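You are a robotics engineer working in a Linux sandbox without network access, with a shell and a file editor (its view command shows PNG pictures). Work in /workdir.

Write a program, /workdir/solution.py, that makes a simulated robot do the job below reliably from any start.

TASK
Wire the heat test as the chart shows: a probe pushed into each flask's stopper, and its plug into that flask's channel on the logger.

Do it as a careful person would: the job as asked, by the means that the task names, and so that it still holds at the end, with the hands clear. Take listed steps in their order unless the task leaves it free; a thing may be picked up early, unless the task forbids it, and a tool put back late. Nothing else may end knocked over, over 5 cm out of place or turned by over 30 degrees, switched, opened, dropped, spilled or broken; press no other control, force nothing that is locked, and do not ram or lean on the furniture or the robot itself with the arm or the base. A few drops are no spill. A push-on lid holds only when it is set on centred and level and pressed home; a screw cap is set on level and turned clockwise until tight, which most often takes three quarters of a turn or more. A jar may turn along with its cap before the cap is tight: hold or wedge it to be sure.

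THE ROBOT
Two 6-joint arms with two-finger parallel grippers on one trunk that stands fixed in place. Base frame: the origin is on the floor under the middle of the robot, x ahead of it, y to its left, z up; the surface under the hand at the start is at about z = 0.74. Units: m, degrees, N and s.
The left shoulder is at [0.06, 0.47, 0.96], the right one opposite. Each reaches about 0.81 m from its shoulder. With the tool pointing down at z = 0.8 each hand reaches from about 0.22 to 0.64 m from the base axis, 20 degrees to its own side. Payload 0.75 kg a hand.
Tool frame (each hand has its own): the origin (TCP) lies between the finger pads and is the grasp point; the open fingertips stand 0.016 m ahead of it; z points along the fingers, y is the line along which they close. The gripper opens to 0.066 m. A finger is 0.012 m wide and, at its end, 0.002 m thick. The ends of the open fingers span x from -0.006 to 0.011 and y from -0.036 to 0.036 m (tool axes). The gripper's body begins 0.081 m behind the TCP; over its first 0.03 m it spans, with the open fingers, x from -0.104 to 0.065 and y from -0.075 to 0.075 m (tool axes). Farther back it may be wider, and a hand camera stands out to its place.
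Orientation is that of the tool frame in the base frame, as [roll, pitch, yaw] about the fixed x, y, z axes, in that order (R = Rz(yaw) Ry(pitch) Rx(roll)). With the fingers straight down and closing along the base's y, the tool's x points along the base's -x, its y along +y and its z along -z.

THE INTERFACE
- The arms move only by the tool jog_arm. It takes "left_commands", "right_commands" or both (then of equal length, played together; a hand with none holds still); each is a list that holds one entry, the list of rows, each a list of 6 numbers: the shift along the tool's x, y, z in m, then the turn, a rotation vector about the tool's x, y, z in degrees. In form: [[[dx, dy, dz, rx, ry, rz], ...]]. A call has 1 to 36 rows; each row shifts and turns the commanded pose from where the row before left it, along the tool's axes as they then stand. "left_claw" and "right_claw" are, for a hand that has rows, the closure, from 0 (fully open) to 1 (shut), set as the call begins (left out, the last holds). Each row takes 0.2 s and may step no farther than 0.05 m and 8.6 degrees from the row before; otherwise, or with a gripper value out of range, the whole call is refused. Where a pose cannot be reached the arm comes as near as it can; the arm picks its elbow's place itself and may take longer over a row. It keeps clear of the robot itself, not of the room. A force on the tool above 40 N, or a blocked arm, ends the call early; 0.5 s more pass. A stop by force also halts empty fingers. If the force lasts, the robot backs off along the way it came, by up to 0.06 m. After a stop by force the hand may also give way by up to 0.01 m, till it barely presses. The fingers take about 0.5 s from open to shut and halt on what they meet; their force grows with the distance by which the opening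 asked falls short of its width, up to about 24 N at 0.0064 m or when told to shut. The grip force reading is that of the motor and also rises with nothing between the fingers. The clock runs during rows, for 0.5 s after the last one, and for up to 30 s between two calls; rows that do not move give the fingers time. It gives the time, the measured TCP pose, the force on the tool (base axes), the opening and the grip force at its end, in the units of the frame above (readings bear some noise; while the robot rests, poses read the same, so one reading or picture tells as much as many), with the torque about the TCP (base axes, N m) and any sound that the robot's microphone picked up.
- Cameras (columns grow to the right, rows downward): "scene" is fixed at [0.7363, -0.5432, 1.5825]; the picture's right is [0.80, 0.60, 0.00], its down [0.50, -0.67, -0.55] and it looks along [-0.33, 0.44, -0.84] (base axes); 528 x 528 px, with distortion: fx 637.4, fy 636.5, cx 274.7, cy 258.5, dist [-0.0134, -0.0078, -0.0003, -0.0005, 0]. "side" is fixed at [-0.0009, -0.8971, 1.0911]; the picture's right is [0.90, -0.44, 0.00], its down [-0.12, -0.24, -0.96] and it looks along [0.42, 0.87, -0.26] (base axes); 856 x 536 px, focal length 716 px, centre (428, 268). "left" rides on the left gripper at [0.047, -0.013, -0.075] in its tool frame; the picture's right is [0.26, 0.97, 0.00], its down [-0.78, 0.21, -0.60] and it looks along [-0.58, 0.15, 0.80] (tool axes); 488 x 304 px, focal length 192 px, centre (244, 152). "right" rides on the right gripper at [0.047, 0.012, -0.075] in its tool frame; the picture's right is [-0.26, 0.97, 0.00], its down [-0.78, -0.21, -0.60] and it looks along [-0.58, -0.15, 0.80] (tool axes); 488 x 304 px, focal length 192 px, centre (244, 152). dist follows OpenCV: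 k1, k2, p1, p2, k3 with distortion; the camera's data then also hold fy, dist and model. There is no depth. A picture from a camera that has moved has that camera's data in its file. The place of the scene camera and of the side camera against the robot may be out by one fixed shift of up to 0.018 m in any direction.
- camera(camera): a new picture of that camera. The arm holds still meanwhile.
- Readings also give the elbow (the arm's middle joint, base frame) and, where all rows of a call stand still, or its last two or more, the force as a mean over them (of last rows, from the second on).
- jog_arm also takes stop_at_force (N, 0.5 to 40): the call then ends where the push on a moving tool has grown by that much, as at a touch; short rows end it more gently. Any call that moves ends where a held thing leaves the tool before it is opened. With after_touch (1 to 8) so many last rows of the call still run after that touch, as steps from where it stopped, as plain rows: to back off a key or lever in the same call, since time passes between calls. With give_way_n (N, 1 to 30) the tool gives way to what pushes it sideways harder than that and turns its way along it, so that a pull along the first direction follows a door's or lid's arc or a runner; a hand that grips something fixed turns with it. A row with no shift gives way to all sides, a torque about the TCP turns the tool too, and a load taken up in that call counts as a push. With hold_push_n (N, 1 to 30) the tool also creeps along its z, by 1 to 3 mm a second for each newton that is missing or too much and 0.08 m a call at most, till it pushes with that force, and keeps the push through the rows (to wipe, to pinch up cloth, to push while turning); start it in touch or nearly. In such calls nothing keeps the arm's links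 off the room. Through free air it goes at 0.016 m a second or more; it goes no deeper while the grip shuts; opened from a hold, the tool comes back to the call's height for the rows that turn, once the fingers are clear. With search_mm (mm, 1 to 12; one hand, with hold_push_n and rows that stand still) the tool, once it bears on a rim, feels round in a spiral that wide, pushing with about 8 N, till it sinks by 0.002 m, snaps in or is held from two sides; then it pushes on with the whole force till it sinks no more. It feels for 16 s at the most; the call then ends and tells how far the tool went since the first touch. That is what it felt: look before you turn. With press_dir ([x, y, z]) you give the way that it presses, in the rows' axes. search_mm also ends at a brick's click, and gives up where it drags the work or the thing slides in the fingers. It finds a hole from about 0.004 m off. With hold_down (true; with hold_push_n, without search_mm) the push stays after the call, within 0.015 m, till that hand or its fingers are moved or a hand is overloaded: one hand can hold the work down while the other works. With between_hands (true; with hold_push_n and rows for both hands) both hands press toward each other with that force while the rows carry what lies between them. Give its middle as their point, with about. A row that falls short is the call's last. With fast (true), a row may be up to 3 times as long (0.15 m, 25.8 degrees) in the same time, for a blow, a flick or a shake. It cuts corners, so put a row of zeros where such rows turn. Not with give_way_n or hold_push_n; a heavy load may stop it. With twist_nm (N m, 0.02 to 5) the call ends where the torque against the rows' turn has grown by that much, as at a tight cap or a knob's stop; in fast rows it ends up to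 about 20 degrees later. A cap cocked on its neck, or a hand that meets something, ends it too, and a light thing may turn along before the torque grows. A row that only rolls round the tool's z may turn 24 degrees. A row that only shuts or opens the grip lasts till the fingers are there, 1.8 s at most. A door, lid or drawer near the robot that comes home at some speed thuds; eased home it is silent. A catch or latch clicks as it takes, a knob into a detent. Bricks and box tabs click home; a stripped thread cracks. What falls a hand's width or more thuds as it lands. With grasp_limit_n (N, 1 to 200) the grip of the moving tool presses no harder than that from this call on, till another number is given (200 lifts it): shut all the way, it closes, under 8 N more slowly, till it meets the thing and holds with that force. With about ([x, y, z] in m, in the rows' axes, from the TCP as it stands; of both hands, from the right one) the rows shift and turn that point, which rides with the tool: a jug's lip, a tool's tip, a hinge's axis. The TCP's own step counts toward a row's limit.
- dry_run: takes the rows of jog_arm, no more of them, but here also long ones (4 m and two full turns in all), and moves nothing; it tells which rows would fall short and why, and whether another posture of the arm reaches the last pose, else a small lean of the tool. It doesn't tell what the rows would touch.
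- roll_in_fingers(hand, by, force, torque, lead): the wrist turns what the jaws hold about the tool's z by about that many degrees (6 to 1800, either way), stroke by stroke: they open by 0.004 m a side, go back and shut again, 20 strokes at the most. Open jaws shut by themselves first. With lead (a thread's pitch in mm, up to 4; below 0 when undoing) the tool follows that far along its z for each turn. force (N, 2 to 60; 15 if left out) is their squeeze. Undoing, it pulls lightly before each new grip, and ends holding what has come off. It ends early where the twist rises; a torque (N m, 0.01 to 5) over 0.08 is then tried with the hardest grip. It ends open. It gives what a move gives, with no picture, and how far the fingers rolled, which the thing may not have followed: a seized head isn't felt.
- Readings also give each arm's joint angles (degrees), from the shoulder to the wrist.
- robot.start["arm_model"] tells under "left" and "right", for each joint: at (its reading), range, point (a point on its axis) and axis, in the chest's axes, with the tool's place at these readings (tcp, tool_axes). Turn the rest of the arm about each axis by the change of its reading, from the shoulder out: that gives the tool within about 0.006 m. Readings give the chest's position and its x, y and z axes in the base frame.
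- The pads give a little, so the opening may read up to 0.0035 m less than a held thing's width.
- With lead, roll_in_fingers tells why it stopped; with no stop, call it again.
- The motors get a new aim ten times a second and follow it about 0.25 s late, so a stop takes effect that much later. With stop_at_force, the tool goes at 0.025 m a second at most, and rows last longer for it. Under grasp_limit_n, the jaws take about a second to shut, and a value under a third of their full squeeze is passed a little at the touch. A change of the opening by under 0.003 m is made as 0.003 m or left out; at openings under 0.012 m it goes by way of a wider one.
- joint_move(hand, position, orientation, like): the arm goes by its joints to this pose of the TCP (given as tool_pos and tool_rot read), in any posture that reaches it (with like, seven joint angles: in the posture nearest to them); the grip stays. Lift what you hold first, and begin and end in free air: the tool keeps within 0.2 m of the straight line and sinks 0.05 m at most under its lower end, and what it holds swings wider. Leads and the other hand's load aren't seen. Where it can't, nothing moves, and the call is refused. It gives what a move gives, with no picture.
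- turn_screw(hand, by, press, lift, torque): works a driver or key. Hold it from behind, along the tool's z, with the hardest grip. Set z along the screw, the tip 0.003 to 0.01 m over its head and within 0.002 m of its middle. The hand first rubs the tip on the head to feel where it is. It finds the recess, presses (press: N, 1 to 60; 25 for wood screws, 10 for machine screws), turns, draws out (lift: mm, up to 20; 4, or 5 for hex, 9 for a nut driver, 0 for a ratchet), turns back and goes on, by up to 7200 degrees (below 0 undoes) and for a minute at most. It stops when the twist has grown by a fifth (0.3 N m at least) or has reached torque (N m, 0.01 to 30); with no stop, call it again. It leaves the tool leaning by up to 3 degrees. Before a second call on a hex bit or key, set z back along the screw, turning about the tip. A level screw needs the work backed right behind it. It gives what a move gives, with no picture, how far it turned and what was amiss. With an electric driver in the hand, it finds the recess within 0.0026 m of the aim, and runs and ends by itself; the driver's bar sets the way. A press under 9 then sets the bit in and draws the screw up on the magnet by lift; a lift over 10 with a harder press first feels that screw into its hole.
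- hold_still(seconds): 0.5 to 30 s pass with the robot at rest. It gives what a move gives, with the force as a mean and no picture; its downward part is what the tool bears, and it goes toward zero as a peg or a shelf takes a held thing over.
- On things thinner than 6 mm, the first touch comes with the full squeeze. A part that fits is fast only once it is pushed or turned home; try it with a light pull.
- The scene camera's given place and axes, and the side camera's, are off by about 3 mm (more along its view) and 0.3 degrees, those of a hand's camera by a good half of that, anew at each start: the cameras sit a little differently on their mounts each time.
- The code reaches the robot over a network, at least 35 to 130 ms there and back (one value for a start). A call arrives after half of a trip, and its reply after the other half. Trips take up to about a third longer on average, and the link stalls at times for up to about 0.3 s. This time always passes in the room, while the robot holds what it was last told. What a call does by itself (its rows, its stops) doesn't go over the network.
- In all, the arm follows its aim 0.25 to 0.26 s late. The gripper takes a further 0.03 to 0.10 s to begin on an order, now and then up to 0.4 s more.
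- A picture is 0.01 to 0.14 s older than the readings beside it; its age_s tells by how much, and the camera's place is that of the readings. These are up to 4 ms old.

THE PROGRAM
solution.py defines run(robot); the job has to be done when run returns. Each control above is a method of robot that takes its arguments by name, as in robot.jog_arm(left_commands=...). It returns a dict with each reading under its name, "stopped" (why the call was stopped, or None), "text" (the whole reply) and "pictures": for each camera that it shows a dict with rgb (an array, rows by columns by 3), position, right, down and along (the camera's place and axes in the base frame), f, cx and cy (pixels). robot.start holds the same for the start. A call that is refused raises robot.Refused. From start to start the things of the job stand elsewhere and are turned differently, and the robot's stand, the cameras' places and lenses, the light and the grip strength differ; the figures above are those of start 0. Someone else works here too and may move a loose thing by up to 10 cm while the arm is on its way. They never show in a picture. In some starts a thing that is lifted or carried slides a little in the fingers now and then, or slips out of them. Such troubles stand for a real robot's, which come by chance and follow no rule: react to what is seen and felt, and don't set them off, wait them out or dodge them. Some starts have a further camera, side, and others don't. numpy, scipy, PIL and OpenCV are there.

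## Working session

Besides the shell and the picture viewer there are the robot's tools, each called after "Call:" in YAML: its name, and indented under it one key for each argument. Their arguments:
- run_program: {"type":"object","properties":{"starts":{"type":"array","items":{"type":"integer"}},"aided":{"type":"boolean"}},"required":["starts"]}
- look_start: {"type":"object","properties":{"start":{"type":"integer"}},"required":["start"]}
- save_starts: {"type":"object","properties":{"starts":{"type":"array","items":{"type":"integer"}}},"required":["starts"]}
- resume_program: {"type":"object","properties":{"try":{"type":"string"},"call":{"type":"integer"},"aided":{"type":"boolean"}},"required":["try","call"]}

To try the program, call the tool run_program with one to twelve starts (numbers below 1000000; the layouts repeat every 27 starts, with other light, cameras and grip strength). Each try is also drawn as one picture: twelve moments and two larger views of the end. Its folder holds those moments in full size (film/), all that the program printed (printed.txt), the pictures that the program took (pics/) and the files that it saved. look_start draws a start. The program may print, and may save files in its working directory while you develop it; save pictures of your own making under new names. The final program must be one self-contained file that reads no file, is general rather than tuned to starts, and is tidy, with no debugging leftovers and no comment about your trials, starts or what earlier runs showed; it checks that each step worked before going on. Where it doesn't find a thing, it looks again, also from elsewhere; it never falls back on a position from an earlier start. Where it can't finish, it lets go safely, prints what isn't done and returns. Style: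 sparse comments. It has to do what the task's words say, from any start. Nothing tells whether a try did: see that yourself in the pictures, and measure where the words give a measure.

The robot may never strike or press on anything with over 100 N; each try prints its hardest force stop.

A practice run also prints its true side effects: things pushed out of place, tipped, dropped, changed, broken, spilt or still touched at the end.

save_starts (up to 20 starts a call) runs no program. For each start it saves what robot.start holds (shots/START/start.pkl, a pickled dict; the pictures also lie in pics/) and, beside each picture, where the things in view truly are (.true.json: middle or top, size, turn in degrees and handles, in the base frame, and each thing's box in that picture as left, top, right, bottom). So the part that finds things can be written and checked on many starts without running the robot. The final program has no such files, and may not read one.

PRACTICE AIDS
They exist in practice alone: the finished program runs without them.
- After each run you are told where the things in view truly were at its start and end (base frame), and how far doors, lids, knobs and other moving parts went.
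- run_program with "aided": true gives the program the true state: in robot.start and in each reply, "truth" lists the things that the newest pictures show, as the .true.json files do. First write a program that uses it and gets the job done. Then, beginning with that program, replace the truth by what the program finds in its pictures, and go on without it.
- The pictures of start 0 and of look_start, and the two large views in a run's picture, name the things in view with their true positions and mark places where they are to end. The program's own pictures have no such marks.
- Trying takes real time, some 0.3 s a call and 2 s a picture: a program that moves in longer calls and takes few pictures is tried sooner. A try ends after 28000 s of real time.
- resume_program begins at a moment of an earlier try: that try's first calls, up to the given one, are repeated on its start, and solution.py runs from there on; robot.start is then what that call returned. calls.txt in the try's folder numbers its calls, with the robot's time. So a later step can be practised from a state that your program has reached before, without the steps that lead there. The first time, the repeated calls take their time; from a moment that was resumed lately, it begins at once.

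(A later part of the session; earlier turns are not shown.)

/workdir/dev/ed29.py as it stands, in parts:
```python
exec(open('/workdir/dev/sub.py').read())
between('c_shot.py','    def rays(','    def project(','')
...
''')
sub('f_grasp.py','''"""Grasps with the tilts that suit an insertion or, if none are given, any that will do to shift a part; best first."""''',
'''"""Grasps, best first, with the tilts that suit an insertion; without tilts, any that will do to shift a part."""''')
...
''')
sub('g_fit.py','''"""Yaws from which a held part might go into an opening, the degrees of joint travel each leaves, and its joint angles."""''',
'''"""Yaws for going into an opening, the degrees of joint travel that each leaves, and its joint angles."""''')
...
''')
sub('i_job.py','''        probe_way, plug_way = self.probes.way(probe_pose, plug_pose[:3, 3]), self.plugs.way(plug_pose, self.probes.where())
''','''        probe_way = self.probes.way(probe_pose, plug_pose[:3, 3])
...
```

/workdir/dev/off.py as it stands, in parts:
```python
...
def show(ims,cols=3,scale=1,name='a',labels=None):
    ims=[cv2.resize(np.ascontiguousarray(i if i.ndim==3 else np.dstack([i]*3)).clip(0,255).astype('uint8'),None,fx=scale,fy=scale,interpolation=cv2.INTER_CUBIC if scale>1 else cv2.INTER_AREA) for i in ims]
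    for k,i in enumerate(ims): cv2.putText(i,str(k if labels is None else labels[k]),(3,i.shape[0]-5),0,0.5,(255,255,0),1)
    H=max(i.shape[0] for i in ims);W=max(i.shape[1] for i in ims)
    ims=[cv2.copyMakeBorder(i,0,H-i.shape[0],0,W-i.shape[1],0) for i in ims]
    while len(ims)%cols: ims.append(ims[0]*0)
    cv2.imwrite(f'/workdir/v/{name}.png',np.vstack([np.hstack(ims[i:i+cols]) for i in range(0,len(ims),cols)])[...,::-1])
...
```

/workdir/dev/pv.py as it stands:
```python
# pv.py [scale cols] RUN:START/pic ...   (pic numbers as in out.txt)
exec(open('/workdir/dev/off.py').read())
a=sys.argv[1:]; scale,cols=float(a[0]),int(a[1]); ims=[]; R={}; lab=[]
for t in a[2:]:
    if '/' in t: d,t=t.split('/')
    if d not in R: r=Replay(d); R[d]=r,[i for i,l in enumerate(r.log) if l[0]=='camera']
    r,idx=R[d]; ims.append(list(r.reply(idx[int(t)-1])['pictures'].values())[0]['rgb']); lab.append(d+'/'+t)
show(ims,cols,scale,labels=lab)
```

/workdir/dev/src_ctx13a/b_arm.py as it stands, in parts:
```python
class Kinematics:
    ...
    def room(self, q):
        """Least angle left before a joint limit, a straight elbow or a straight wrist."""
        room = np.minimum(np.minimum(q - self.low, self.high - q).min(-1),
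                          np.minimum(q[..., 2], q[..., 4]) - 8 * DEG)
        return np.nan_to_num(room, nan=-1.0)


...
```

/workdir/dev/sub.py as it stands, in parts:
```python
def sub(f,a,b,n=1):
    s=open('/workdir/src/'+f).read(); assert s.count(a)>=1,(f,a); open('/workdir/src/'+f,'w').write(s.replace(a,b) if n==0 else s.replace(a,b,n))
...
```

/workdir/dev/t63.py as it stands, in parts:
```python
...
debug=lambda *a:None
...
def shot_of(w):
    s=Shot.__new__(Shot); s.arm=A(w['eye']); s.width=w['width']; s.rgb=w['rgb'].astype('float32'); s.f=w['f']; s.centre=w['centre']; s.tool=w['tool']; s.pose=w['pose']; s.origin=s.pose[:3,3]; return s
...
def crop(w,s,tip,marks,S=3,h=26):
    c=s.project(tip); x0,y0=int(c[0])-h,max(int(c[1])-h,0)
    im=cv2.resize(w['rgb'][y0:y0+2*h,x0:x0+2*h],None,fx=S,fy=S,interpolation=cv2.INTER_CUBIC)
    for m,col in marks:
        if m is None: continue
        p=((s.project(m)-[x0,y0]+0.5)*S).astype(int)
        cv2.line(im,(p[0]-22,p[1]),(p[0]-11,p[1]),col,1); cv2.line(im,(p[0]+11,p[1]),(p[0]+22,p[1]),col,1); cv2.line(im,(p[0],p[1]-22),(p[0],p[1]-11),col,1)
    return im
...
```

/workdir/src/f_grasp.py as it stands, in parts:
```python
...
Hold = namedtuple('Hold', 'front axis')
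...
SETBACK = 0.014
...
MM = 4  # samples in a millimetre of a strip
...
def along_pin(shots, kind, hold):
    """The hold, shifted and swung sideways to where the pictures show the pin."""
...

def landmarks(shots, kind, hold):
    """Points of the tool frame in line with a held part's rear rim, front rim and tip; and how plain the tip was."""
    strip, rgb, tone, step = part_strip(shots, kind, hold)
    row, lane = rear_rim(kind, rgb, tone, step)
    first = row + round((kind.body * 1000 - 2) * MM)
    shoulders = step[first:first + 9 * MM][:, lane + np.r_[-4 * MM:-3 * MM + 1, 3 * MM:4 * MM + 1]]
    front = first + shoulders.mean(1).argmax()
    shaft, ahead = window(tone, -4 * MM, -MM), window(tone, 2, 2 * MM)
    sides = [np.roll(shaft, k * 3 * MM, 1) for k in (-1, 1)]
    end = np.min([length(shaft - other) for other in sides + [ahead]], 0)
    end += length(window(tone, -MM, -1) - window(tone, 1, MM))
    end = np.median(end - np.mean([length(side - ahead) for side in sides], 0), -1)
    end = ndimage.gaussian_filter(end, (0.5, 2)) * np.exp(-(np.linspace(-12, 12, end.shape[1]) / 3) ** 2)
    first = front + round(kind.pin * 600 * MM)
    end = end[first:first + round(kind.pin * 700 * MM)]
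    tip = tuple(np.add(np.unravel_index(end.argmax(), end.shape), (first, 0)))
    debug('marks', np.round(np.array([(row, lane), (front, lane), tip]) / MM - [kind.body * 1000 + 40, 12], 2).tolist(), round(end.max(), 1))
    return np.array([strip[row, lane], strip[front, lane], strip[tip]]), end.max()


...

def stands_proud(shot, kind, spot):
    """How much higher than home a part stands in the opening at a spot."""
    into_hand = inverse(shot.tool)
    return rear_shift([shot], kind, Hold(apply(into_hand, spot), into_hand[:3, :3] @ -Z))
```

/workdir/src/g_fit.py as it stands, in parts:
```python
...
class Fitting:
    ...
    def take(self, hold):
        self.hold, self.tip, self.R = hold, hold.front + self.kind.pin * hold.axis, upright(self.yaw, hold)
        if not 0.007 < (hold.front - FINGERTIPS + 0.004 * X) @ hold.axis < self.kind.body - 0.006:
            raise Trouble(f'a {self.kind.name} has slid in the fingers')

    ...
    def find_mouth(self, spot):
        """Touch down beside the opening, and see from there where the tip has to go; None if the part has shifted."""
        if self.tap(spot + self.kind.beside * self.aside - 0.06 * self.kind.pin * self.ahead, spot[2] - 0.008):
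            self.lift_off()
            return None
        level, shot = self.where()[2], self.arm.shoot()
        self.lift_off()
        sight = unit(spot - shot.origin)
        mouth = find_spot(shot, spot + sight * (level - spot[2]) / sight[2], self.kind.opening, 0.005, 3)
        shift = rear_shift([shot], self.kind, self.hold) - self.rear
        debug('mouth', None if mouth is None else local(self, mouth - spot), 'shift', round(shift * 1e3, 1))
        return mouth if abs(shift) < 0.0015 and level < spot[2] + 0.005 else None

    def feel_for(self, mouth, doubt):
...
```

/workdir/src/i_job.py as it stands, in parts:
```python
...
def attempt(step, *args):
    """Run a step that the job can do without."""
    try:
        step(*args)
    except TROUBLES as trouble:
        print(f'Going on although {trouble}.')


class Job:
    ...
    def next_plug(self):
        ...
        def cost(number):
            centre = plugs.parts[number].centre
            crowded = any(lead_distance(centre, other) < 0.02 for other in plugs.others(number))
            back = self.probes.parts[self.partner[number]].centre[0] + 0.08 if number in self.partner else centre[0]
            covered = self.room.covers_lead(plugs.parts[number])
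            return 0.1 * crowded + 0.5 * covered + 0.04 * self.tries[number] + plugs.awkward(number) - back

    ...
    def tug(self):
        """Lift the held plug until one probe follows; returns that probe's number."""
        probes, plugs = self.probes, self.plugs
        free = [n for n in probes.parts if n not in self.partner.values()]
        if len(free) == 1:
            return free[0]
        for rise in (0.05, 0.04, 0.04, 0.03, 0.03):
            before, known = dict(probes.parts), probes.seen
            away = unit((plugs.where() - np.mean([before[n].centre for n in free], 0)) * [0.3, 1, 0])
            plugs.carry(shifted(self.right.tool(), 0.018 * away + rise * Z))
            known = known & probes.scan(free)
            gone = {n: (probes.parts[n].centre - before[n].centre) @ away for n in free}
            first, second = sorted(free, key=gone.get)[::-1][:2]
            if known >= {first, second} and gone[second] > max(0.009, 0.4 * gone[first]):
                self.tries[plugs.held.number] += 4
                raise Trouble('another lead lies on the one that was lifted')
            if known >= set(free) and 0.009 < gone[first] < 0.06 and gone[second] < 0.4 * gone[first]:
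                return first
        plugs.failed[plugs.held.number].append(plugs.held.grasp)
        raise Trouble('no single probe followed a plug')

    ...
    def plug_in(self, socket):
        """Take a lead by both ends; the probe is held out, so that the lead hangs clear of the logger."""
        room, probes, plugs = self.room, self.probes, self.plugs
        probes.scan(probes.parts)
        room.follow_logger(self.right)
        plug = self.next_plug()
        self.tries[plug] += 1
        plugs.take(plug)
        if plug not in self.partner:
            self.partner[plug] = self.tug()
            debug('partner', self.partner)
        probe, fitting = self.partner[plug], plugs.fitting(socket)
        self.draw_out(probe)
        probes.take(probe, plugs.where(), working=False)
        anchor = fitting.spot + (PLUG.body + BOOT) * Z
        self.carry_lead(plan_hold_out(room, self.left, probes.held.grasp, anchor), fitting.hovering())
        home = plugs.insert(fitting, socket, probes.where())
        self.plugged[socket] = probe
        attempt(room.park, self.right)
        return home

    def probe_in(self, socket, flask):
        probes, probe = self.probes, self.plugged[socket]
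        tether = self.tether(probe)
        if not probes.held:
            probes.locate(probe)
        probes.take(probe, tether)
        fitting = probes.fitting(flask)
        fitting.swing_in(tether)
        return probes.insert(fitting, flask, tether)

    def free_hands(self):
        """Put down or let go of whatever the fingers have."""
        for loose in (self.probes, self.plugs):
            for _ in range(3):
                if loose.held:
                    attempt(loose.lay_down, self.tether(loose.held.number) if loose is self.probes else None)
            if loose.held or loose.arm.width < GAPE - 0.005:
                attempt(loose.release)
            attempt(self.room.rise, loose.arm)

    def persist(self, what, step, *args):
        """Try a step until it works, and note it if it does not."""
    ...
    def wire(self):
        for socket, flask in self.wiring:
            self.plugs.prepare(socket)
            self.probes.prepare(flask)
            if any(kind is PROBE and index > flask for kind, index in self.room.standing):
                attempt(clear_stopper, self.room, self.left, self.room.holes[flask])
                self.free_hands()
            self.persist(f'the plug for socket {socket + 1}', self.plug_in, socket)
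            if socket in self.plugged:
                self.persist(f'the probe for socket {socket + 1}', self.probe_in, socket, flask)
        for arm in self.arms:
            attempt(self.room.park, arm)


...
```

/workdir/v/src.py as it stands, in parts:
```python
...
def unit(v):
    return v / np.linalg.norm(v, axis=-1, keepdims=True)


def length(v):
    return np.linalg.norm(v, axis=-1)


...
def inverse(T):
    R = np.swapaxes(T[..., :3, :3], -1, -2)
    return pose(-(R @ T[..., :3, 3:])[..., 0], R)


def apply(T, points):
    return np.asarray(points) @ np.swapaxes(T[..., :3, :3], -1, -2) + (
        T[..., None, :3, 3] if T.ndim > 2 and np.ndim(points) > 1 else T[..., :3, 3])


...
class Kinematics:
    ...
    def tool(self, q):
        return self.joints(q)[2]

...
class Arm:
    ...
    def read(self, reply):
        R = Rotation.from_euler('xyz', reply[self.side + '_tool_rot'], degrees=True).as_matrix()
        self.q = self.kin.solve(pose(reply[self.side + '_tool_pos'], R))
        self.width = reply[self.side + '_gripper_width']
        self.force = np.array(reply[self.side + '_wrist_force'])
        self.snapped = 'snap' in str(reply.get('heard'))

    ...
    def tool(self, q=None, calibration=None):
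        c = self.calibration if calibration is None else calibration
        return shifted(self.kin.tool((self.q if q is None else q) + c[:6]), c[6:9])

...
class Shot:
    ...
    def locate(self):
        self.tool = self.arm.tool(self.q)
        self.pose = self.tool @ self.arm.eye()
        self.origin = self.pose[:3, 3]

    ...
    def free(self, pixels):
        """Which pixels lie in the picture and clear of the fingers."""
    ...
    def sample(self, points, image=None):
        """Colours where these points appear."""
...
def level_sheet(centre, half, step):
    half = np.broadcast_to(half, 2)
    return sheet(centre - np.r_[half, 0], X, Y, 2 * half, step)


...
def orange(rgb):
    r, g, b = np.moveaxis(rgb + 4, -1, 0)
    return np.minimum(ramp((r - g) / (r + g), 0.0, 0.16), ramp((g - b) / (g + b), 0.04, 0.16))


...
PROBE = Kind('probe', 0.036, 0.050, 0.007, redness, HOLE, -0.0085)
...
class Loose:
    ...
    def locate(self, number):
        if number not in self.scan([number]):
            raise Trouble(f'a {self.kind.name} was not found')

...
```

View /workdir/v/b.png

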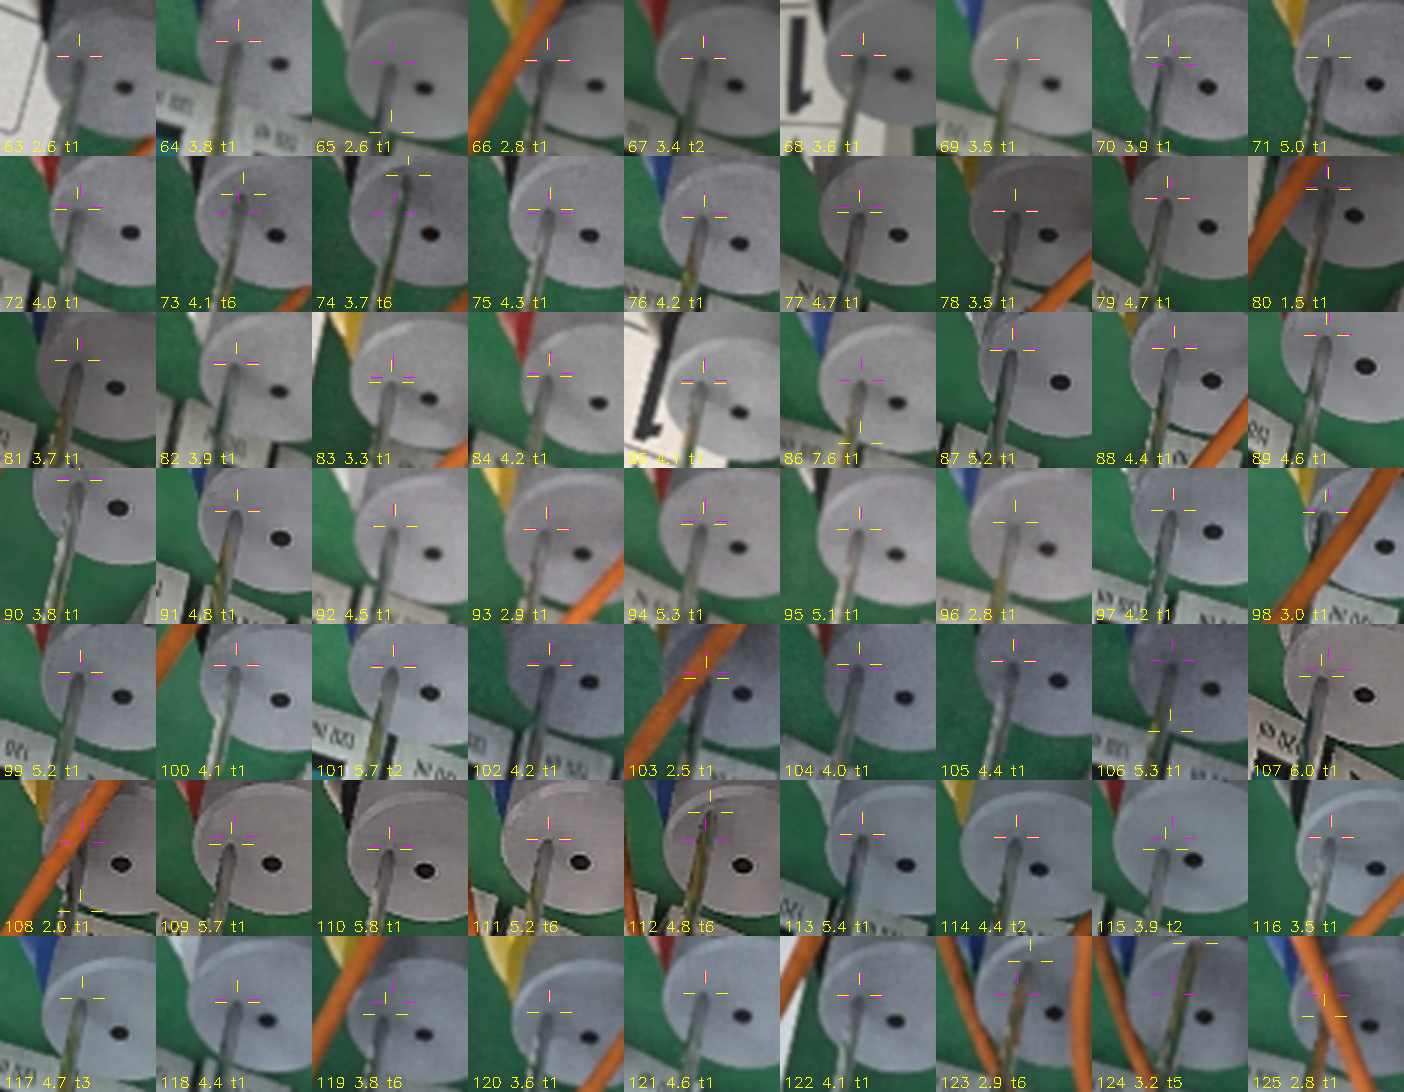

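```bash
cd /workdir && python3 - <<'E'
exec(open('/workdir/dev/sub.py').read())
sub('f_grasp.py','''def landmarks(shots, kind, hold):
''','''def landmarks(shots, kind, hold, shortest=0.6):
''')
sub('f_grasp.py','''    first = front + round(kind.pin * 600 * MM)
    end = end[first:first + round(kind.pin * 700 * MM)]
''','''    first, last = (front + round(share * kind.pin * 1000 * MM) for share in (shortest, 1.3))
    end = end[first:last]
''')
sub('f_grasp.py','''def stands_proud(''','''def hold_at_touch(shot, hold):
    """A probe's hold, swung about the pinch to where its tip is seen to bear on a stopper; None if that is unclear."""
    marks, plainness = landmarks([shot], PROBE, along_pin([shot], PROBE, hold), 0.86)
    ray, thought = apply(shot.tool, marks[2]) - shot.origin, apply(shot.tool, hold.front + PROBE.pin * hold.axis)
    tip = shot.origin + ray * (thought - shot.origin)[2] / ray[2]
    hidden = (orange(shot.sample(level_sheet(tip, 0.003, 0.001))) > 0.7).mean()
    debug('touch', ((tip - thought) * 1e3).round(1)[:2], round(plainness, 1), hidden.round(2))
    if plainness < 2.4 or hidden > 0.1:
        return None
    tip = apply(inverse(shot.tool), tip)
    axis = unit(tip - hold.front + SETBACK * hold.axis)
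    return Hold(tip - PROBE.pin * axis, axis)


def stands_proud(''')
E
cat > dev/t64.py <<'E'
import sys; sys.argv=sys.argv[:1]
exec(open('/workdir/dev/t63.py').read())
ims=[];lab=[];rows=[]
for k,w in enumerate(W):
    s=shot_of(w); hold=w['hold']; tip=apply(s.tool,hold.front+0.05*hold.axis)
    h=hold_at_touch(s,hold); m=None if h is None else apply(s.tool,h.front+0.05*h.axis)
    ahead=unit(s.tool[:3,2]*[1,1,0]); aside=np.cross(Z,ahead)
    off=None if m is None else np.array([ahead,aside])@(m-tip)*1e3
    last=w['taps'][-1] if w['taps'] else None
    if off is None or length(off)>1.6 or len(w['taps'])>1:
        print(k,w['run'],w['pic'],None if off is None else off.round(1),len(w['taps']),last)
        ims.append(crop(w,s,tip,[(tip,(255,0,255)),(m,(255,255,0))])); lab.append('%d t%d'%(k,len(w['taps'])))
    if off is not None and len(w['taps'])==1: rows.append(np.r_[off,last[0:2],last[3:5]])
rows=np.array(rows); print(len(rows),rows.mean(0),rows.std(0)); print(np.corrcoef(rows.T).round(2))
show(ims,9,1,labels=lab)
E
python3 dev/t64.py
```

```text
1 54:237 68 [-2.1 -0.1] 1 [-1.8, 1.3, 0.0, -2.5, 3.0, -10.0]
3 54:237 112 [ 0.6 -0.2] 2 [-2.8, 1.0, 0.0, -2.3, 0.7, -8.1]
17 54:240 93 [ 0.6 -0.3] 2 [-2.4, 1.7, 0.0, -2.3, 1.8, -8.9]
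20 54:241 50 [2.7 5.2] 3 [-2.0, 2.1, 0.0, -2.2, 1.3, -9.8]
21 54:241 95 [0.6 0.1] 2 [-2.8, 0.8, 0.0, -3.5, 0.4, -10.4]
22 54:241 116 [ 0.3 -0.2] 2 [-2.5, 1.2, 0.0, -2.5, 1.1, -8.5]
23 54:241 143 None 1 [-2.5, 0.8, 0.0, -2.7, 1.0, -8.0]
25 54:242 47 [ 0.6 -0.4] 2 [-2.2, 1.0, 0.0, -3.1, 0.4, -9.3]
26 54:242 72 [ 0.3 -0.3] 5 [-3.2, 2.0, 0.0, -3.7, 2.9, -8.3]
31 54:243 68 [ 0.6 -0.3] 2 [-2.5, 1.3, 0.0, -2.9, 0.9, -8.1]
41 54:245 88 [0.3 0.3] 5 [-3.2, 0.5, 0.0, -3.7, -0.4, -9.4]
58 54:249 114 None 1 [-2.0, 0.5, 0.0, -2.1, -0.1, -8.7]
59 54:249 136 [ 2.  -0.1] 4 [-3.5, 0.1, 0.0, -3.5, -0.3, -9.1]
60 55:250 46 [ 0.9 -0.1] 2 [-2.3, 1.2, 0.0, -3.4, 1.8, -9.9]
65 55:251 49 None 1 [-1.5, 1.0, 0.0, -0.9, 0.5, -7.3]
67 55:251 94 [ 0.6 -0.1] 2 [-1.9, 1.4, 0.0, -3.1, 3.1, -10.9]
70 55:252 49 [-1.  -1.4] 1 [-1.7, 0.9, 0.0, -1.7, 1.1, -8.8]
73 55:252 117 [-4.3 -0.3] 6 [-2.2, -0.5, 0.0, -0.3, -0.7, -0.4]
74 55:252 121 [-8.5  0.1] 6 [-2.0, 3.2, 0.0, -4.1, 2.3, -8.2]
80 55:253 113 None 1 [-2.0, 0.8, 0.0, -2.5, 0.9, -8.9]
101 55:257 143 [ 0.6 -0.1] 2 [-2.2, 1.0, 0.0, -2.4, 1.6, -7.7]
103 55:258 68 None 1 [-1.5, 1.0, 0.0, -1.2, 1.0, -8.4]
107 55:259 46 [ 2.3 -0.7] 1 [-1.6, 0.9, 0.0, -2.3, 1.1, -10.1]
108 55:259 68 None 1 [-1.8, 0.8, 0.0, -1.8, 0.9, -7.3]
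109 55:259 89 [ 2.1 -0.2] 1 [-1.7, 1.2, 0.0, -2.4, 0.6, -9.2]
111 55:259 136 [-0.3 -0.3] 6 [-0.4, 1.5, 0.0, 0.6, 1.0, -0.3]
112 55:259 140 [-6.5 -1.1] 6 [-3.1, -1.0, 0.0, -5.4, -0.6, -11.7]
114 55:260 70 [ 0.3 -0.3] 2 [-2.5, 1.5, 0.0, -4.6, 2.5, -7.4]
115 55:260 93 [ 2.9 -0.3] 2 [-2.7, 2.0, 0.0, -4.4, 2.1, -8.3]
117 55:260 138 [0. 0.] 3 [-3.5, 0.2, 0.0, -4.0, -0.4, -7.9]
119 55:261 91 [ 3.6 -0.5] 6 [-2.8, 2.3, 0.0, -1.9, 1.6, -0.5]
123 55:261 181 [-7.6 -0.1] 6 [-3.3, 0.5, 0.0, -3.1, -0.4, -0.3]
124 55:261 185 [-11.6   0.3] 5 [-1.8, -1.3, 0.0, -3.1, -1.7, -9.1]
125 55:261 193 None 1 [-1.8, 0.3, 0.0, -3.3, 1.4, -10.5]
96 [ 0.303  -0.0767 -1.8104  0.9094 -2.2063  0.8594] [0.568  0.3423 0.3104 0.3096 0.5823 0.6552]
[[ 1.    0.02 -0.06  0.07 -0.2  -0.1 ]
 [ 0.02  1.   -0.18  0.03  0.01 -0.02]
 [-0.06 -0.18  1.   -0.12  0.42 -0.07]
 [ 0.07  0.03 -0.12  1.   -0.17  0.49]
 [-0.2   0.01  0.42 -0.17  1.   -0.2 ]
 [-0.1  -0.02 -0.07  0.49 -0.2   1.  ]]
```

View /workdir/v/a.png

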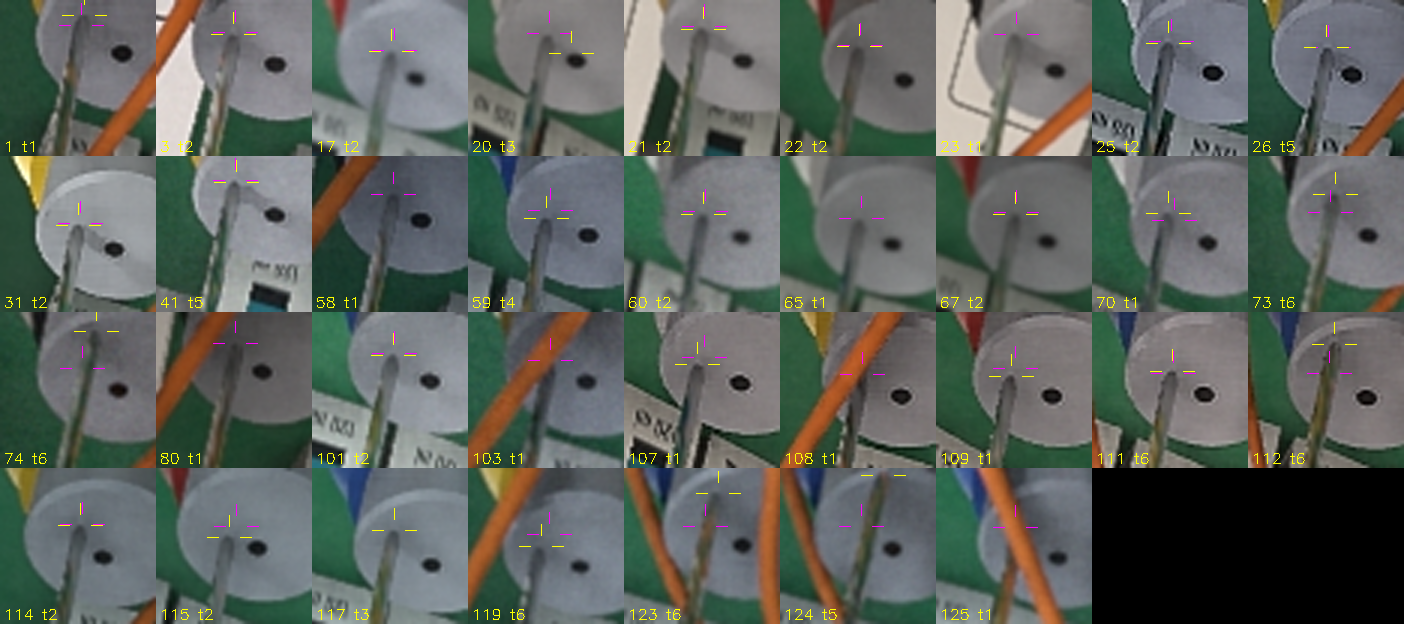

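```bash
cd /workdir && python3 - <<'E'
exec(open('/workdir/dev/sub.py').read())
sub('f_grasp.py','''    if plainness < 2.4 or hidden > 0.1:
''','''    if plainness < 2.4 or hidden > 0.1 or abs((tip - thought) @ shot.tool[:3, 1]) > 0.0025:
''')
sub('g_fit.py','''        return mouth if abs(shift) < 0.0015 and level < spot[2] + 0.005 else None
''','''        if abs(shift) > 0.0015 or level > spot[2] + 0.005:
            return None
        if self.kind is PROBE:
            self.take(hold_at_touch(shot, self.hold) or self.hold)
        return mouth
''')
sub('i_job.py','''        free = [n for n in probes.parts if n not in self.partner.values()]
        if len(free) == 1:
            return free[0]
        for rise in (0.05, 0.04, 0.04, 0.03, 0.03):
''','''        free = [n for n in probes.parts if n not in self.plugged.values()]
        if len(free) == 1:
            return free[0]
        for rise in (0.05, 0.04, 0.04, 0.03, 0.03, 0, 0, 0):
''')
sub('i_job.py','''0.018 * away + rise * Z))''','''(0.018 if rise else 0.035) * away + rise * Z))''')
sub('i_job.py','''        if plug not in self.partner:
            self.partner[plug] = self.tug()
            debug('partner', self.partner)
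        probe, fitting = self.partner[plug], plugs.fitting(socket)
''','''        probe = self.partner[plug] = self.tug()  # anew each time, since probes that were dragged may be mixed up
        debug('partner', self.partner)
        fitting = plugs.fitting(socket)
''')
sub('i_job.py','''        if not probes.held:
            probes.locate(probe)
        probes.take(probe, tether)
''','''        if not probes.held:
            self.clear(flask)
            probes.locate(probe)
        probes.take(probe, tether)
''')
sub('i_job.py','''    def free_hands(self):''','''    def clear(self, flask):
        """Free a stopper of the leads that pass it on their way to flasks farther on."""
        if any(kind is PROBE and index > flask for kind, index in self.room.standing):
            attempt(clear_stopper, self.room, self.left, self.room.holes[flask])
            self.free_hands()

    def free_hands(self):''')
sub('i_job.py','''            if any(kind is PROBE and index > flask for kind, index in self.room.standing):
                attempt(clear_stopper, self.room, self.left, self.room.holes[flask])
                self.free_hands()
            self.persist(''','''            self.clear(flask)
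            self.persist(''')
E
cat src/e_room.py; sed -n 1,200p src/b_arm.py | sed -n '/^class Arm/,$p'
```

```text
def box_points(low, high, step=0.014):
    """Points on the faces of a box."""
    axes = [np.linspace(a, b, max(2, int((b - a) / step) + 2)) for a, b in zip(low, high)]
    points = np.stack(np.meshgrid(*axes), -1).reshape(-1, 3)
    return points[((points == low) | (points == high)).any(1)]


BODY = np.vstack([box_points((-0.032, -0.076, -0.111), (0.037, 0.076, -0.080), 0.02),
                  box_points((-0.106, -0.022, -0.138), (-0.050, 0.022, -0.094), 0.025),
                  box_points((0.036, -0.026, -0.090), (0.064, 0.026, -0.062), 0.03),
                  box_points((-0.040, -0.040, -0.235), (0.040, 0.040, -0.120), 0.05)])


def finger_points(width):
    return np.array([(0.002 + x * (0.006 + min(0.36 * d, 0.022)), y * (width / 2 + thick), 0.016 - d)
                     for d in (0, 0.005, 0.012, 0.022, 0.035, 0.05, 0.065, 0.08) for x in (-1, 0, 1) for y in (-1, 1)
                     for thick in (0, 0.002 + min(0.5 * d, 0.036))])


def post_distance(points, top, radius):
    return np.maximum(length(points[..., :2] - top[:2]) - radius, points[..., 2] - top[2])


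def rod_distance(points, a, b, radius):
    t = np.clip((points - a) @ (b - a) / ((b - a) @ (b - a)), 0, 1)
    return length(points - a - t[..., None] * (b - a)) - radius


def parked(arm):
    return pose([0.30, 0.42 * arm.sign, 1.08], aimed(0, 0))


class Room:
    """What the hands have to keep clear of."""
    DECK_FRONT, DECK_TOP = 0.18, 0.835

    def __init__(self, arms):
        self.arms = arms
        self.table = 0.74
        self.holes = []
        self.sockets = self.marks = self.chart = None
        self.standing = []
        self.clutter = np.zeros((0, 3))
        self.views = {}

    def other(self, arm):
        return self.arms[arm is self.arms[0]]

    def logger_frame(self):
        """At the middle of the sockets; x leads away from the robot."""
        left = unit((self.sockets[0] - self.sockets[-1]) * [1, 1, 0])
        return pose(self.sockets.mean(0), np.c_[np.cross(left, Z), left, Z])

    def opening(self, kind, index):
        return (self.sockets if kind is PLUG else self.holes)[index]

    def socket_seen(self, shots, spot):
        """Where close, slanting pictures show a socket that was at a spot."""
        rises = np.outer([0, -0.003, 0.003], Z)
        found = [match_logger(shots, shifted(self.logger_frame(), rise), self.marks, 0.2, 10) for rise in rises]
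        best = np.argmax([score for score, _ in found])
        score, motion = found[best]
        if score < 0.28 or length(apply(motion, spot) - spot) > SOCKET_PITCH / 2:
            raise Trouble('the logger has moved')
        return apply(motion, spot) + rises[best]

    def logger_distance(self, points):
        local = apply(inverse(self.logger_frame()), points)
        return (abs(local - LOGGER_MIDDLE + LOGGER_HEIGHT * Z) - LOGGER_HALF).max(-1)

    def covers_lead(self, plug):
        """Whether the logger stands on the lead that runs back from a plug."""
        return self.logger_distance(plug.centre - np.linspace(0, 0.2, 11)[:, None] * plug.axis).min() < -0.012

    def distance(self, points):
        """From points to the nearest thing that stands on the table or belongs to the robot's stand."""
        gaps = [np.maximum(points[..., 0] - self.DECK_FRONT, points[..., 2] - self.DECK_TOP)]
        gaps += [post_distance(points, arm.kin.shoulder + 0.04 * Z, 0.085) for arm in self.arms]
        for hole in self.holes:
            gaps += [post_distance(points, hole, STOPPER_RADIUS),
                     post_distance(points, hole - 0.016 * Z, FLASK_RADIUS + 0.003)]
        gaps += [post_distance(points, self.opening(kind, index) + (kind.body + BOOT) * Z, RADIUS)
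                 for kind, index in self.standing]
        if self.sockets is not None:
            gaps.append(self.logger_distance(points))
        if self.chart is not None:
            foot, normal = self.chart
            gaps.append(np.maximum((points - foot) @ normal, points[..., 2] - foot[2] - 0.28))
        return np.min(gaps, 0)

    def in_sight(self, origin, points):
        """Whether nothing known stands between a camera and these points."""
        lines = points[..., None, :] + np.linspace(0.08, 0.85, 14)[:, None] * (origin - points)[..., None, :]
        return (self.distance(lines) > 0.004).all(-1)

    def clearance(self, arm, q, width, load=None, alone=False):
        """The least gap around the arm, its hand and its load for each row of joint angles."""
        elbow, wrist, tool = arm.kin.joints(q + arm.calibration[:6])
        fingers = finger_points(width) if load is None else np.vstack([finger_points(width), load])
        body = apply(tool, BODY)
        points = np.concatenate([body, apply(tool, fingers)], 1)
        forearm = np.linspace(elbow, wrist, 6, axis=1)
        gaps = [self.distance(points).min(1), self.distance(forearm).min(1) - 0.04,
                body[..., 2].min(1) - self.table, points[..., 2].min(1) - self.table + 0.008]
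        if not alone:
            other = self.other(arm)
            elbow, wrist, tool = other.kin.joints(other.q)
            both = np.concatenate([body[:, ::3], forearm], 1)
            gaps += [rod_distance(both, elbow, wrist, 0.08).min(1), rod_distance(both, wrist, tool[:3, 3], 0.11).min(1)]
        return np.min(gaps, 0)

    def passable(self, arm, stops, load, alone):
        """Whether a path through these joint angles stays clear, with more margin away from its ends."""
        q = np.vstack([np.linspace(a, b, 2 + int(abs(b - a).max() / (2.5 * DEG))) for a, b in zip(stops, stops[1:])])
        gap = self.clearance(arm, q, arm.width, load, alone)
        gone = np.r_[0, np.cumsum(length(np.diff(arm.kin.tool(q)[:, :3, 3], axis=0)))]
        ends = np.minimum(gap[0] + 0.25 * np.maximum(gone - 0.1, 0),
                          gap[-1] + 0.25 * np.maximum(gone[-1] - gone - 0.1, 0))
        return (gap > np.minimum(0.022, 0.75 * ends - 0.002)).all()

    def route(self, arm, T, load=None, tether=None, alone=False):
        """Joint angles that lead over or around what is in the way, or None; tether is a place to stay near."""
        goal = arm.solve(T)

        def detours(T):
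            found = [(0, [])]
            for up in (0.04, 0.09, 0.15, 0.22, 0.3):
                for inward in (0, 0.4, 0.8):
                    p = T[:3, 3] + up * Z + inward * ([0.33, 0.3 * arm.sign, 0] - T[:3, 3] * [1, 1, 0])
                    if tether is not None:
                        slack = max(0.47, length(T[:3, 3] - tether) - 0.3 * up)
                        p = tether + unit(p - tether) * min(length(p - tether), slack)
                    q = arm.solve(pose(p, T[:3, :3]))
                    if arm.kin.room(q) > 2 * DEG and p[2] < 1.16:
                        found.append((length(p - T[:3, 3]), [q]))
            return found

        if arm.kin.room(goal) > 0:
            routes = [(a + b, out + back + [goal]) for a, out in detours(arm.tool()) for b, back in detours(T)]
            for _, stops in sorted(routes, key=lambda route: route[0]):
                if self.passable(arm, [arm.q] + stops, load, alone):
                    return stops

    def travel(self, arm, T, load=None, tether=None):
        """Carry the hand to a pose, if need be after moving the other hand aside or going back the way it came."""
        other, stops = self.other(arm), self.route(arm, T, load, tether)
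        if not stops and not other.holds():
            self.follow(other, self.route(other, parked(other)) or [], 0.035)
            stops = self.route(arm, T, load, tether)
        while not stops and arm.trail and self.clearance(arm, arm.q[None], arm.width, load) < 0.03:
            arm.move(arm.trail.pop(), 0.02)
            stops = self.route(arm, T, load, tether)
        if not stops:
            raise Trouble(f'no free way for the {arm.side} hand')
        self.follow(arm, stops, 0.035 if load is None else 0.022)

    def follow(self, arm, stops, step):
        arm.trail = [arm.q]
        for q in stops:
            arm.move(q, step)
            arm.trail.append(q)

    def rise(self, arm):
        """Lift low fingers straight up, out of any loop of lead that they have dipped into."""
        height = arm.tool()[2, 3] - self.table
        for goal in (0.15, 0.11, 0.06):
            q = arm.solve(backed_off(arm.tool(), goal - height))
            if height < goal - 0.02 and arm.kin.room(q) > 0:
                if goal < 0.1 or self.passable(arm, [arm.q, q], None, False):
                    return arm.move(q, 0.015)

    def park(self, arm):
        self.travel(arm, parked(arm))

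    def viewpoint(self, arm, points, used):
        """The hand pose, away from the used ones, that shows most of these points on the table; and which it shows."""
        if arm not in self.views:
            x, y, z, yaw, tilt = (v.ravel() for v in np.meshgrid(
                np.arange(0.26, 0.62, 0.07), np.arange(-0.05, 0.56, 0.075), (0.22, 0.28, 0.34),
                np.radians([-90, -45, 0, 45, 90]), np.radians([-35, -15, 10])))
            T = pose(np.c_[x, arm.sign * y, self.table + z], aimed(yaw, tilt))
            T = T[arm.kin.room(arm.solve(T)) > 10 * DEG]
            self.views[arm] = T[self.clearance(arm, arm.solve(T), arm.OPENING, alone=True) > 0.05]
        T = self.views[arm]
        cameras = T @ arm.eye()
        sights = cameras[:, None, :3, 3] - points
        shows = (length(sights) < 0.43) & (unit(sights)[..., 2] > 0.7)
        for corner in 0.036 * heading(np.arange(4) * np.pi / 2):
            local = apply(inverse(cameras), points + corner)
            shows &= arm.lens.free(arm.lens.centre + arm.lens.f * local[..., :2] / np.maximum(local[..., 2:], 1e-3))
        view, point = np.nonzero(shows)
        shows[view, point] = self.in_sight(cameras[view, :3, 3], points[point])
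        worth = (shows * (1 + 0.1 / length(sights))).sum(1) - 0.2 * abs(arm.solve(T) - arm.q).max(1)
        best = np.argsort(-worth)[:200]
        gap = self.clearance(arm, arm.solve(T[best]), arm.OPENING, alone=not self.other(arm).holds())
        worth[best] += 100 * (gap > 0.03)
        for earlier in used:
            worth[length(cameras[:, :3, 3] - earlier) < 0.07] = -np.inf
        return T[worth.argmax()], shows[worth.argmax()]

    def look_at(self, arm, points, used):
        """A picture of some of these points from a new side, or None; and the points that it does not show."""
        T, shown = self.viewpoint(arm, points, used)
        if not shown.any():
            return None, points[:0]
        if arm.width < arm.OPENING - 0.005:
            arm.jaws(arm.OPENING)
        self.travel(arm, T)
        shot = arm.shoot()
        used.append(shot.origin)
        return shot, points[~shown]

    def follow_logger(self, arm):
        """Bring the logger's place up to date."""
        shots, used = [], []
        for spread in (1, 1, 2, 2, 3, 3):
            points = level_sheet(LOGGER_MIDDLE, spread * LOGGER_HALF[:2], 0.03).reshape(-1, 3)
            shot, _ = self.look_at(arm, apply(self.logger_frame(), points), used)
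            if not shot:
                continue
            shots.append(shot)
            half, swing = (0.4, 120) if spread > 1 else (0.26, 40)
            score, motion = match_logger(shots, self.logger_frame(), self.marks, half, swing)
            if score > 0.3:
                moved = apply(motion, self.sockets)
                if length(moved - self.sockets).max() > 0.005:
                    self.sockets = moved
                return
        raise Trouble('the logger was not found')
class Arm:
    """One arm with its calibration; poses are true poses in the base frame."""
    OPENING = 0.066
    FRICTION = np.array([0.12, 0.72, 0.36, 0.18, 0.26, 0.08]) * DEG
    GIVE = np.array([0.2, 0.21, 0.19, 0.95, 0.39, 2.5]) * DEG  # for each N m

    def __init__(self, robot, side):
        self.robot, self.side = robot, side
        self.sign = 1 if side == 'left' else -1
        start = robot.start
        self.kin = Kinematics(start['arm_model'][side], np.array(start['chest position']))
        self.calibration = np.zeros(15)
        self.read(start)
        self.aim = self.q.copy()
        self.drag = np.zeros(6)
        self.mount = self.lens = None
        self.trail, self.offsets = [], []

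    def read(self, reply):
        R = Rotation.from_euler('xyz', reply[self.side + '_tool_rot'], degrees=True).as_matrix()
        self.q = self.kin.solve(pose(reply[self.side + '_tool_pos'], R))
        self.width = reply[self.side + '_gripper_width']
        self.force = np.array(reply[self.side + '_wrist_force'])
        self.snapped = 'snap' in str(reply.get('heard'))

    def holds(self):
        return 0.0112 < self.width < 0.0155

    def losing_grip(self):
        """Whether the pads have come past the widest line of the round part between them."""
        return self.width < 0.01225

    def tool(self, q=None, calibration=None):
        c = self.calibration if calibration is None else calibration
        return shifted(self.kin.tool((self.q if q is None else q) + c[:6]), c[6:9])

    def eye(self, calibration=None):
        """The camera's pose in the tool frame."""
        c = self.calibration if calibration is None else calibration
        return self.mount @ pose(c[9:12], rotation(c[12:]))

    def solve(self, T):
        return self.kin.solve(shifted(T, -self.calibration[6:9])) - self.calibration[:6]

    def send(self, aims, width=None):
        """Play a list of commanded joint angles."""
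        options = {} if width is None else {self.side + '_claw': float(np.clip(1 - width / self.OPENING, 0, 1))}
        for first in range(0, len(aims), 36):
            part = np.array(aims[first:first + 36])
            poses = self.kin.tool(np.vstack([self.aim, part]))
            steps = inverse(poses[:-1]) @ poses[1:]
            rows = np.hstack([steps[:, :3, 3], rotation_vector(steps[:, :3, :3]) / DEG])
            lead = self.aim - self.q
            try:
                reply = self.robot.jog_arm(**{self.side + '_commands': [rows.tolist()]}, **options)
            except self.robot.Refused as refusal:
                raise Trouble(f'a move was refused ({refusal})')
            self.read(reply)
            self.aim = part[-1]
            self.drag = np.clip(self.drag + self.aim - self.q - lead, -self.FRICTION, self.FRICTION)
            if reply['stopped']:
                self.aim, self.drag = self.q.copy(), np.zeros(6)
                raise Trouble(f"the {self.side} arm was stopped ({reply['stopped']})")

    def steps_to(self, q, step):
        """Joint-space steps from the present command to q."""
        count = 1
        while True:
            aims = np.linspace(self.aim, q, count + 1)
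            T = self.kin.tool(aims)
            steps = inverse(T[:-1]) @ T[1:]
            need = max(length(steps[:, :3, 3]).max() / step, np.abs(aims[1] - aims[0]).max() / (8 * DEG),
                       length(rotation_vector(steps[:, :3, :3])).max() / min(7.5 * DEG, 5 * step))
            if need <= 1:
                return aims[1:]
            count = max(count + 1, int(count * need))

    def move(self, q, step=0.03, sag=None):
        """Go to joint angles, leading each joint by its friction and its sag."""
        if not self.kin.room(q) > -6 * DEG:
            raise Trouble(f'a pose is out of reach of the {self.side} arm')
        error = q - self.q
        drag = self.drag + (np.sign(error) * self.FRICTION - self.drag) * np.minimum(abs(error) / (0.1 * DEG), 1)
        if sag is None:
            sag = self.sag() * (1 if abs(error).max() < 6 * DEG else 0.3)
        self.send(self.steps_to(q + drag + sag, step))
        if length(self.tool()[:3, 3] - self.tool(q)[:3, 3]) > 0.04:
            self.relax(np.clip(sag, -1.5 * DEG, 1.5 * DEG))
            raise Trouble(f'the {self.side} arm was held back')

    def glide(self, T, step=0.01):
        self.move(self.solve(T), step)

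    def settle(self, T, point, within, tries=3):
        """Correct until a point of the tool frame is where this pose puts it, or the hand bears on something."""
        for _ in range(tries):
            if length(apply(self.tool(), point) - apply(T, point)) < within or self.force[2] > 9:
                break
            self.glide(T, 0.004)

    def land(self, T, point):
        """Come down to a pose in short steps, or rest lightly on what the hand meets before it."""
        sag = self.sag()
        for _ in range(7):
            gap = apply(self.tool(), point) - apply(T, point)
            if length(gap) < 0.0015:
                break
            self.glide(shifted(T, max(gap[2] - 0.0025, 0) * Z), 0.004)
            if self.force[2] > 9:
                self.relax(sag)
                break

    def sag(self):
        """How far the command leads the joints, friction aside."""
        return self.aim - self.q - self.drag

    def sag_under(self, point, force):
        """The further sag with which a point of the tool frame exerts a force."""
        levers = (apply(self.tool(self.q + 1e-5 * np.eye(6)), point) - apply(self.tool(), point)) / 1e-5
        return self.GIVE * (levers @ force)

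    def relax(self, sag):
        """Take back any push that the command has built up since it had this sag."""
        self.send(self.steps_to(self.q + sag, 0.012))
        self.drag = np.zeros(6)

    def jaws(self, width):
        try:
            self.send([self.aim] * 4, width)
        except Trouble:  # fingers that scrape along something may set off a stop
            self.send([self.aim] * 4, width)

    def shoot(self):
        picture = self.robot.camera(camera=self.side)['pictures'][self.side]
        if self.mount is None:
            self.mount = inverse(self.kin.tool(self.q)) @ camera_pose(picture)
        shot = Shot(self, picture)
        self.lens = self.lens or shot
        return shot
```

```bash
cd /workdir && python3 - <<'E'
exec(open('/workdir/dev/sub.py').read())
sub('i_job.py','''            back = self.probes.parts[self.partner[number]].centre[0] + 0.08 if number in self.partner else centre[0]
''','''            probe = self.probes.parts.get(self.partner.get(number))
            back = probe.centre[0] + 0.08 if probe else centre[0]
''')
E
for d in runs/03[3-9]_* runs/04[0-6]_* runs/05[145]_*; do [ -f $d/out.txt ] && grep -H "Trying again" $d/out.txt | sed 's/out.txt:\[c[0-9]* p[0-9]*\] Trying again with the//; s/runs\///; s/ for socket [0-9]//' | cut -c1-120 | uniq -c; done | awk '{$1=$1};1' | cut -c1-125 | tail -70
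```

```text
1 033_start58/ probe: the left arm was stopped (stopped in row 4 (left hand): the held thing left the tool; the commanded
2 033_start58/ probe: a probe is not where it was.
8 033_start61/ plug: a plug lies where it cannot be gripped.
4 033_start61/ probe: a probe was not found.
1 033_start61/ probe: a probe is not where it was.
1 033_start61/ probe: a probe was not found.
1 033_start61/ probe: a probe lies where it cannot be gripped.
1 033_start61/ probe: the fingers did not close on a probe alone.
1 034_start84/ plug: the left arm was stopped (stopped in row 3 (left hand): the held thing left the tool; the commanded p
1 034_start88/ plug: another lead lies on the one that was lifted.
1 035_start111/ plug: a lead has caught on something.
1 035_start59/ plug: the logger has moved.
1 035_start74/ probe: the opening for a probe is out of reach.
1 035_start85/ probe: a probe did not find its opening.
1 036_start97/ plug: a probe has slipped out.
1 036_start97/ probe: the left arm was stopped (stopped in row 1 (left hand): the held thing left the tool; the commanded
7 036_start97/ probe: a probe lies where it cannot be gripped.
5 036_start97/ plug: the logger has moved.
1 036_start98/ probe: a probe did not find its opening.
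1 039_start106/ plug: the fingers did not close on a probe alone.
1 040_start127/ probe: a probe did not find its opening.
8 040_start128/ probe: the opening for a probe is out of reach.
1 040_start133/ plug: the fingers did not close on a probe alone.
1 040_start133/ plug: a plug is not where it was.
1 040_start134/ probe: a probe went past its opening.
2 041_start155/ plug: the fingers did not close on a probe alone.
1 041_start155/ plug: a plug is not where it was.
1 041_start155/ plug: the left arm was stopped (stopped in row 1 (left hand): the force on the tool passed its limit at 40
1 041_start155/ plug: the left arm was stopped (stopped in row 5 (left hand): the force on the tool passed its limit at 50
1 041_start155/ plug: the left arm was stopped (stopped in row 6 (left hand): the force on the tool passed its limit at 46
1 041_start155/ plug: the left arm was stopped (stopped in row 6 (left hand): the force on the tool passed its limit at 43
1 041_start155/ plug: the right arm was stopped (stopped in row 4 (right hand): the force on the tool passed its limit at
1 041_start155/ plug: a plug is not where it was.
2 041_start155/ plug: a plug lies where it cannot be gripped.
1 041_start155/ plug: the right arm was stopped (stopped in row 4 (right hand): the arm was blocked; the commanded pose is
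1 041_start155/ plug: a plug is not where it was.
2 041_start155/ plug: the right arm was stopped (stopped in row 4 (right hand): the force on the tool passed its limit at
1 041_start182/ plug: the fingers did not close on a probe alone.
2 041_start182/ plug: a probe was not found.
2 041_start182/ probe: a probe did not find its opening.
1 041_start182/ plug: a probe is not where it was.
1 041_start86/ plug: a probe is not where it was.
2 041_start86/ plug: the logger has moved.
1 042_start154/ probe: a probe did not find its opening.
1 043_start113/ plug: the logger has moved.
4 043_start113/ plug: the logger was not found.
1 043_start113/ plug: the opening for a plug is out of reach.
1 045_start113/ lead under the logger: the left arm was stopped (stopped in row 32 (left hand): the force on the tool pass
1 045_start113/ lead under the logger: the left arm was held back.
6 045_start113/ lead under the logger: no free way for the right hand.
40 045_start113/ plug: no free way for the left hand.
1 046_start113/ lead under the logger: a plug has slipped out.
1 051_start140/ plug: the right arm was stopped (stopped in row 6 (right hand): the force on the tool passed its limit at
1 051_start140/ plug: a probe is not where it was.
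1 051_start140/ plug: the fingers did not close on a probe alone.
4 051_start140/ plug: the logger has moved.
1 051_start167/ plug: the right arm was stopped (stopped in row 3 (right hand): the force on the tool passed its limit at
1 051_start167/ plug: a probe was not found.
6 051_start167/ plug: a plug was not found.
1 054_start241/ probe: the probe is not seen between the fingers.
1 054_start245/ plug: no single probe followed a plug.
2 054_start246/ plug: the logger has moved.
1 055_start250/ plug: another lead lies on the one that was lifted.
1 055_start250/ plug: a plug is not where it was.
1 055_start252/ probe: a probe went past its opening.
1 055_start255/ plug: the logger has moved.
1 055_start259/ probe: a probe went past its opening.
11 055_start259/ probe: a probe lies where it cannot be gripped.
1 055_start261/ plug: the logger has moved.
1 055_start261/ probe: a probe went past its opening.
```

```bash
cd /workdir && python3 - <<'E'
import cv2,numpy as np
d='runs/054_start246/film/'
ims=[cv2.resize(cv2.imread(d+f)[20:340,170:470],None,fx=1.6,fy=1.6,interpolation=cv2.INTER_CUBIC) for f in('03_155s.png','04_216s.png','06_424s.png')]
cv2.imwrite('v/b.png',np.hstack(ims))
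E
python3 dev/pv.py 1.4 2 54:246/36 37 53 54 86 87 93 95
```

```text
(no output)
```

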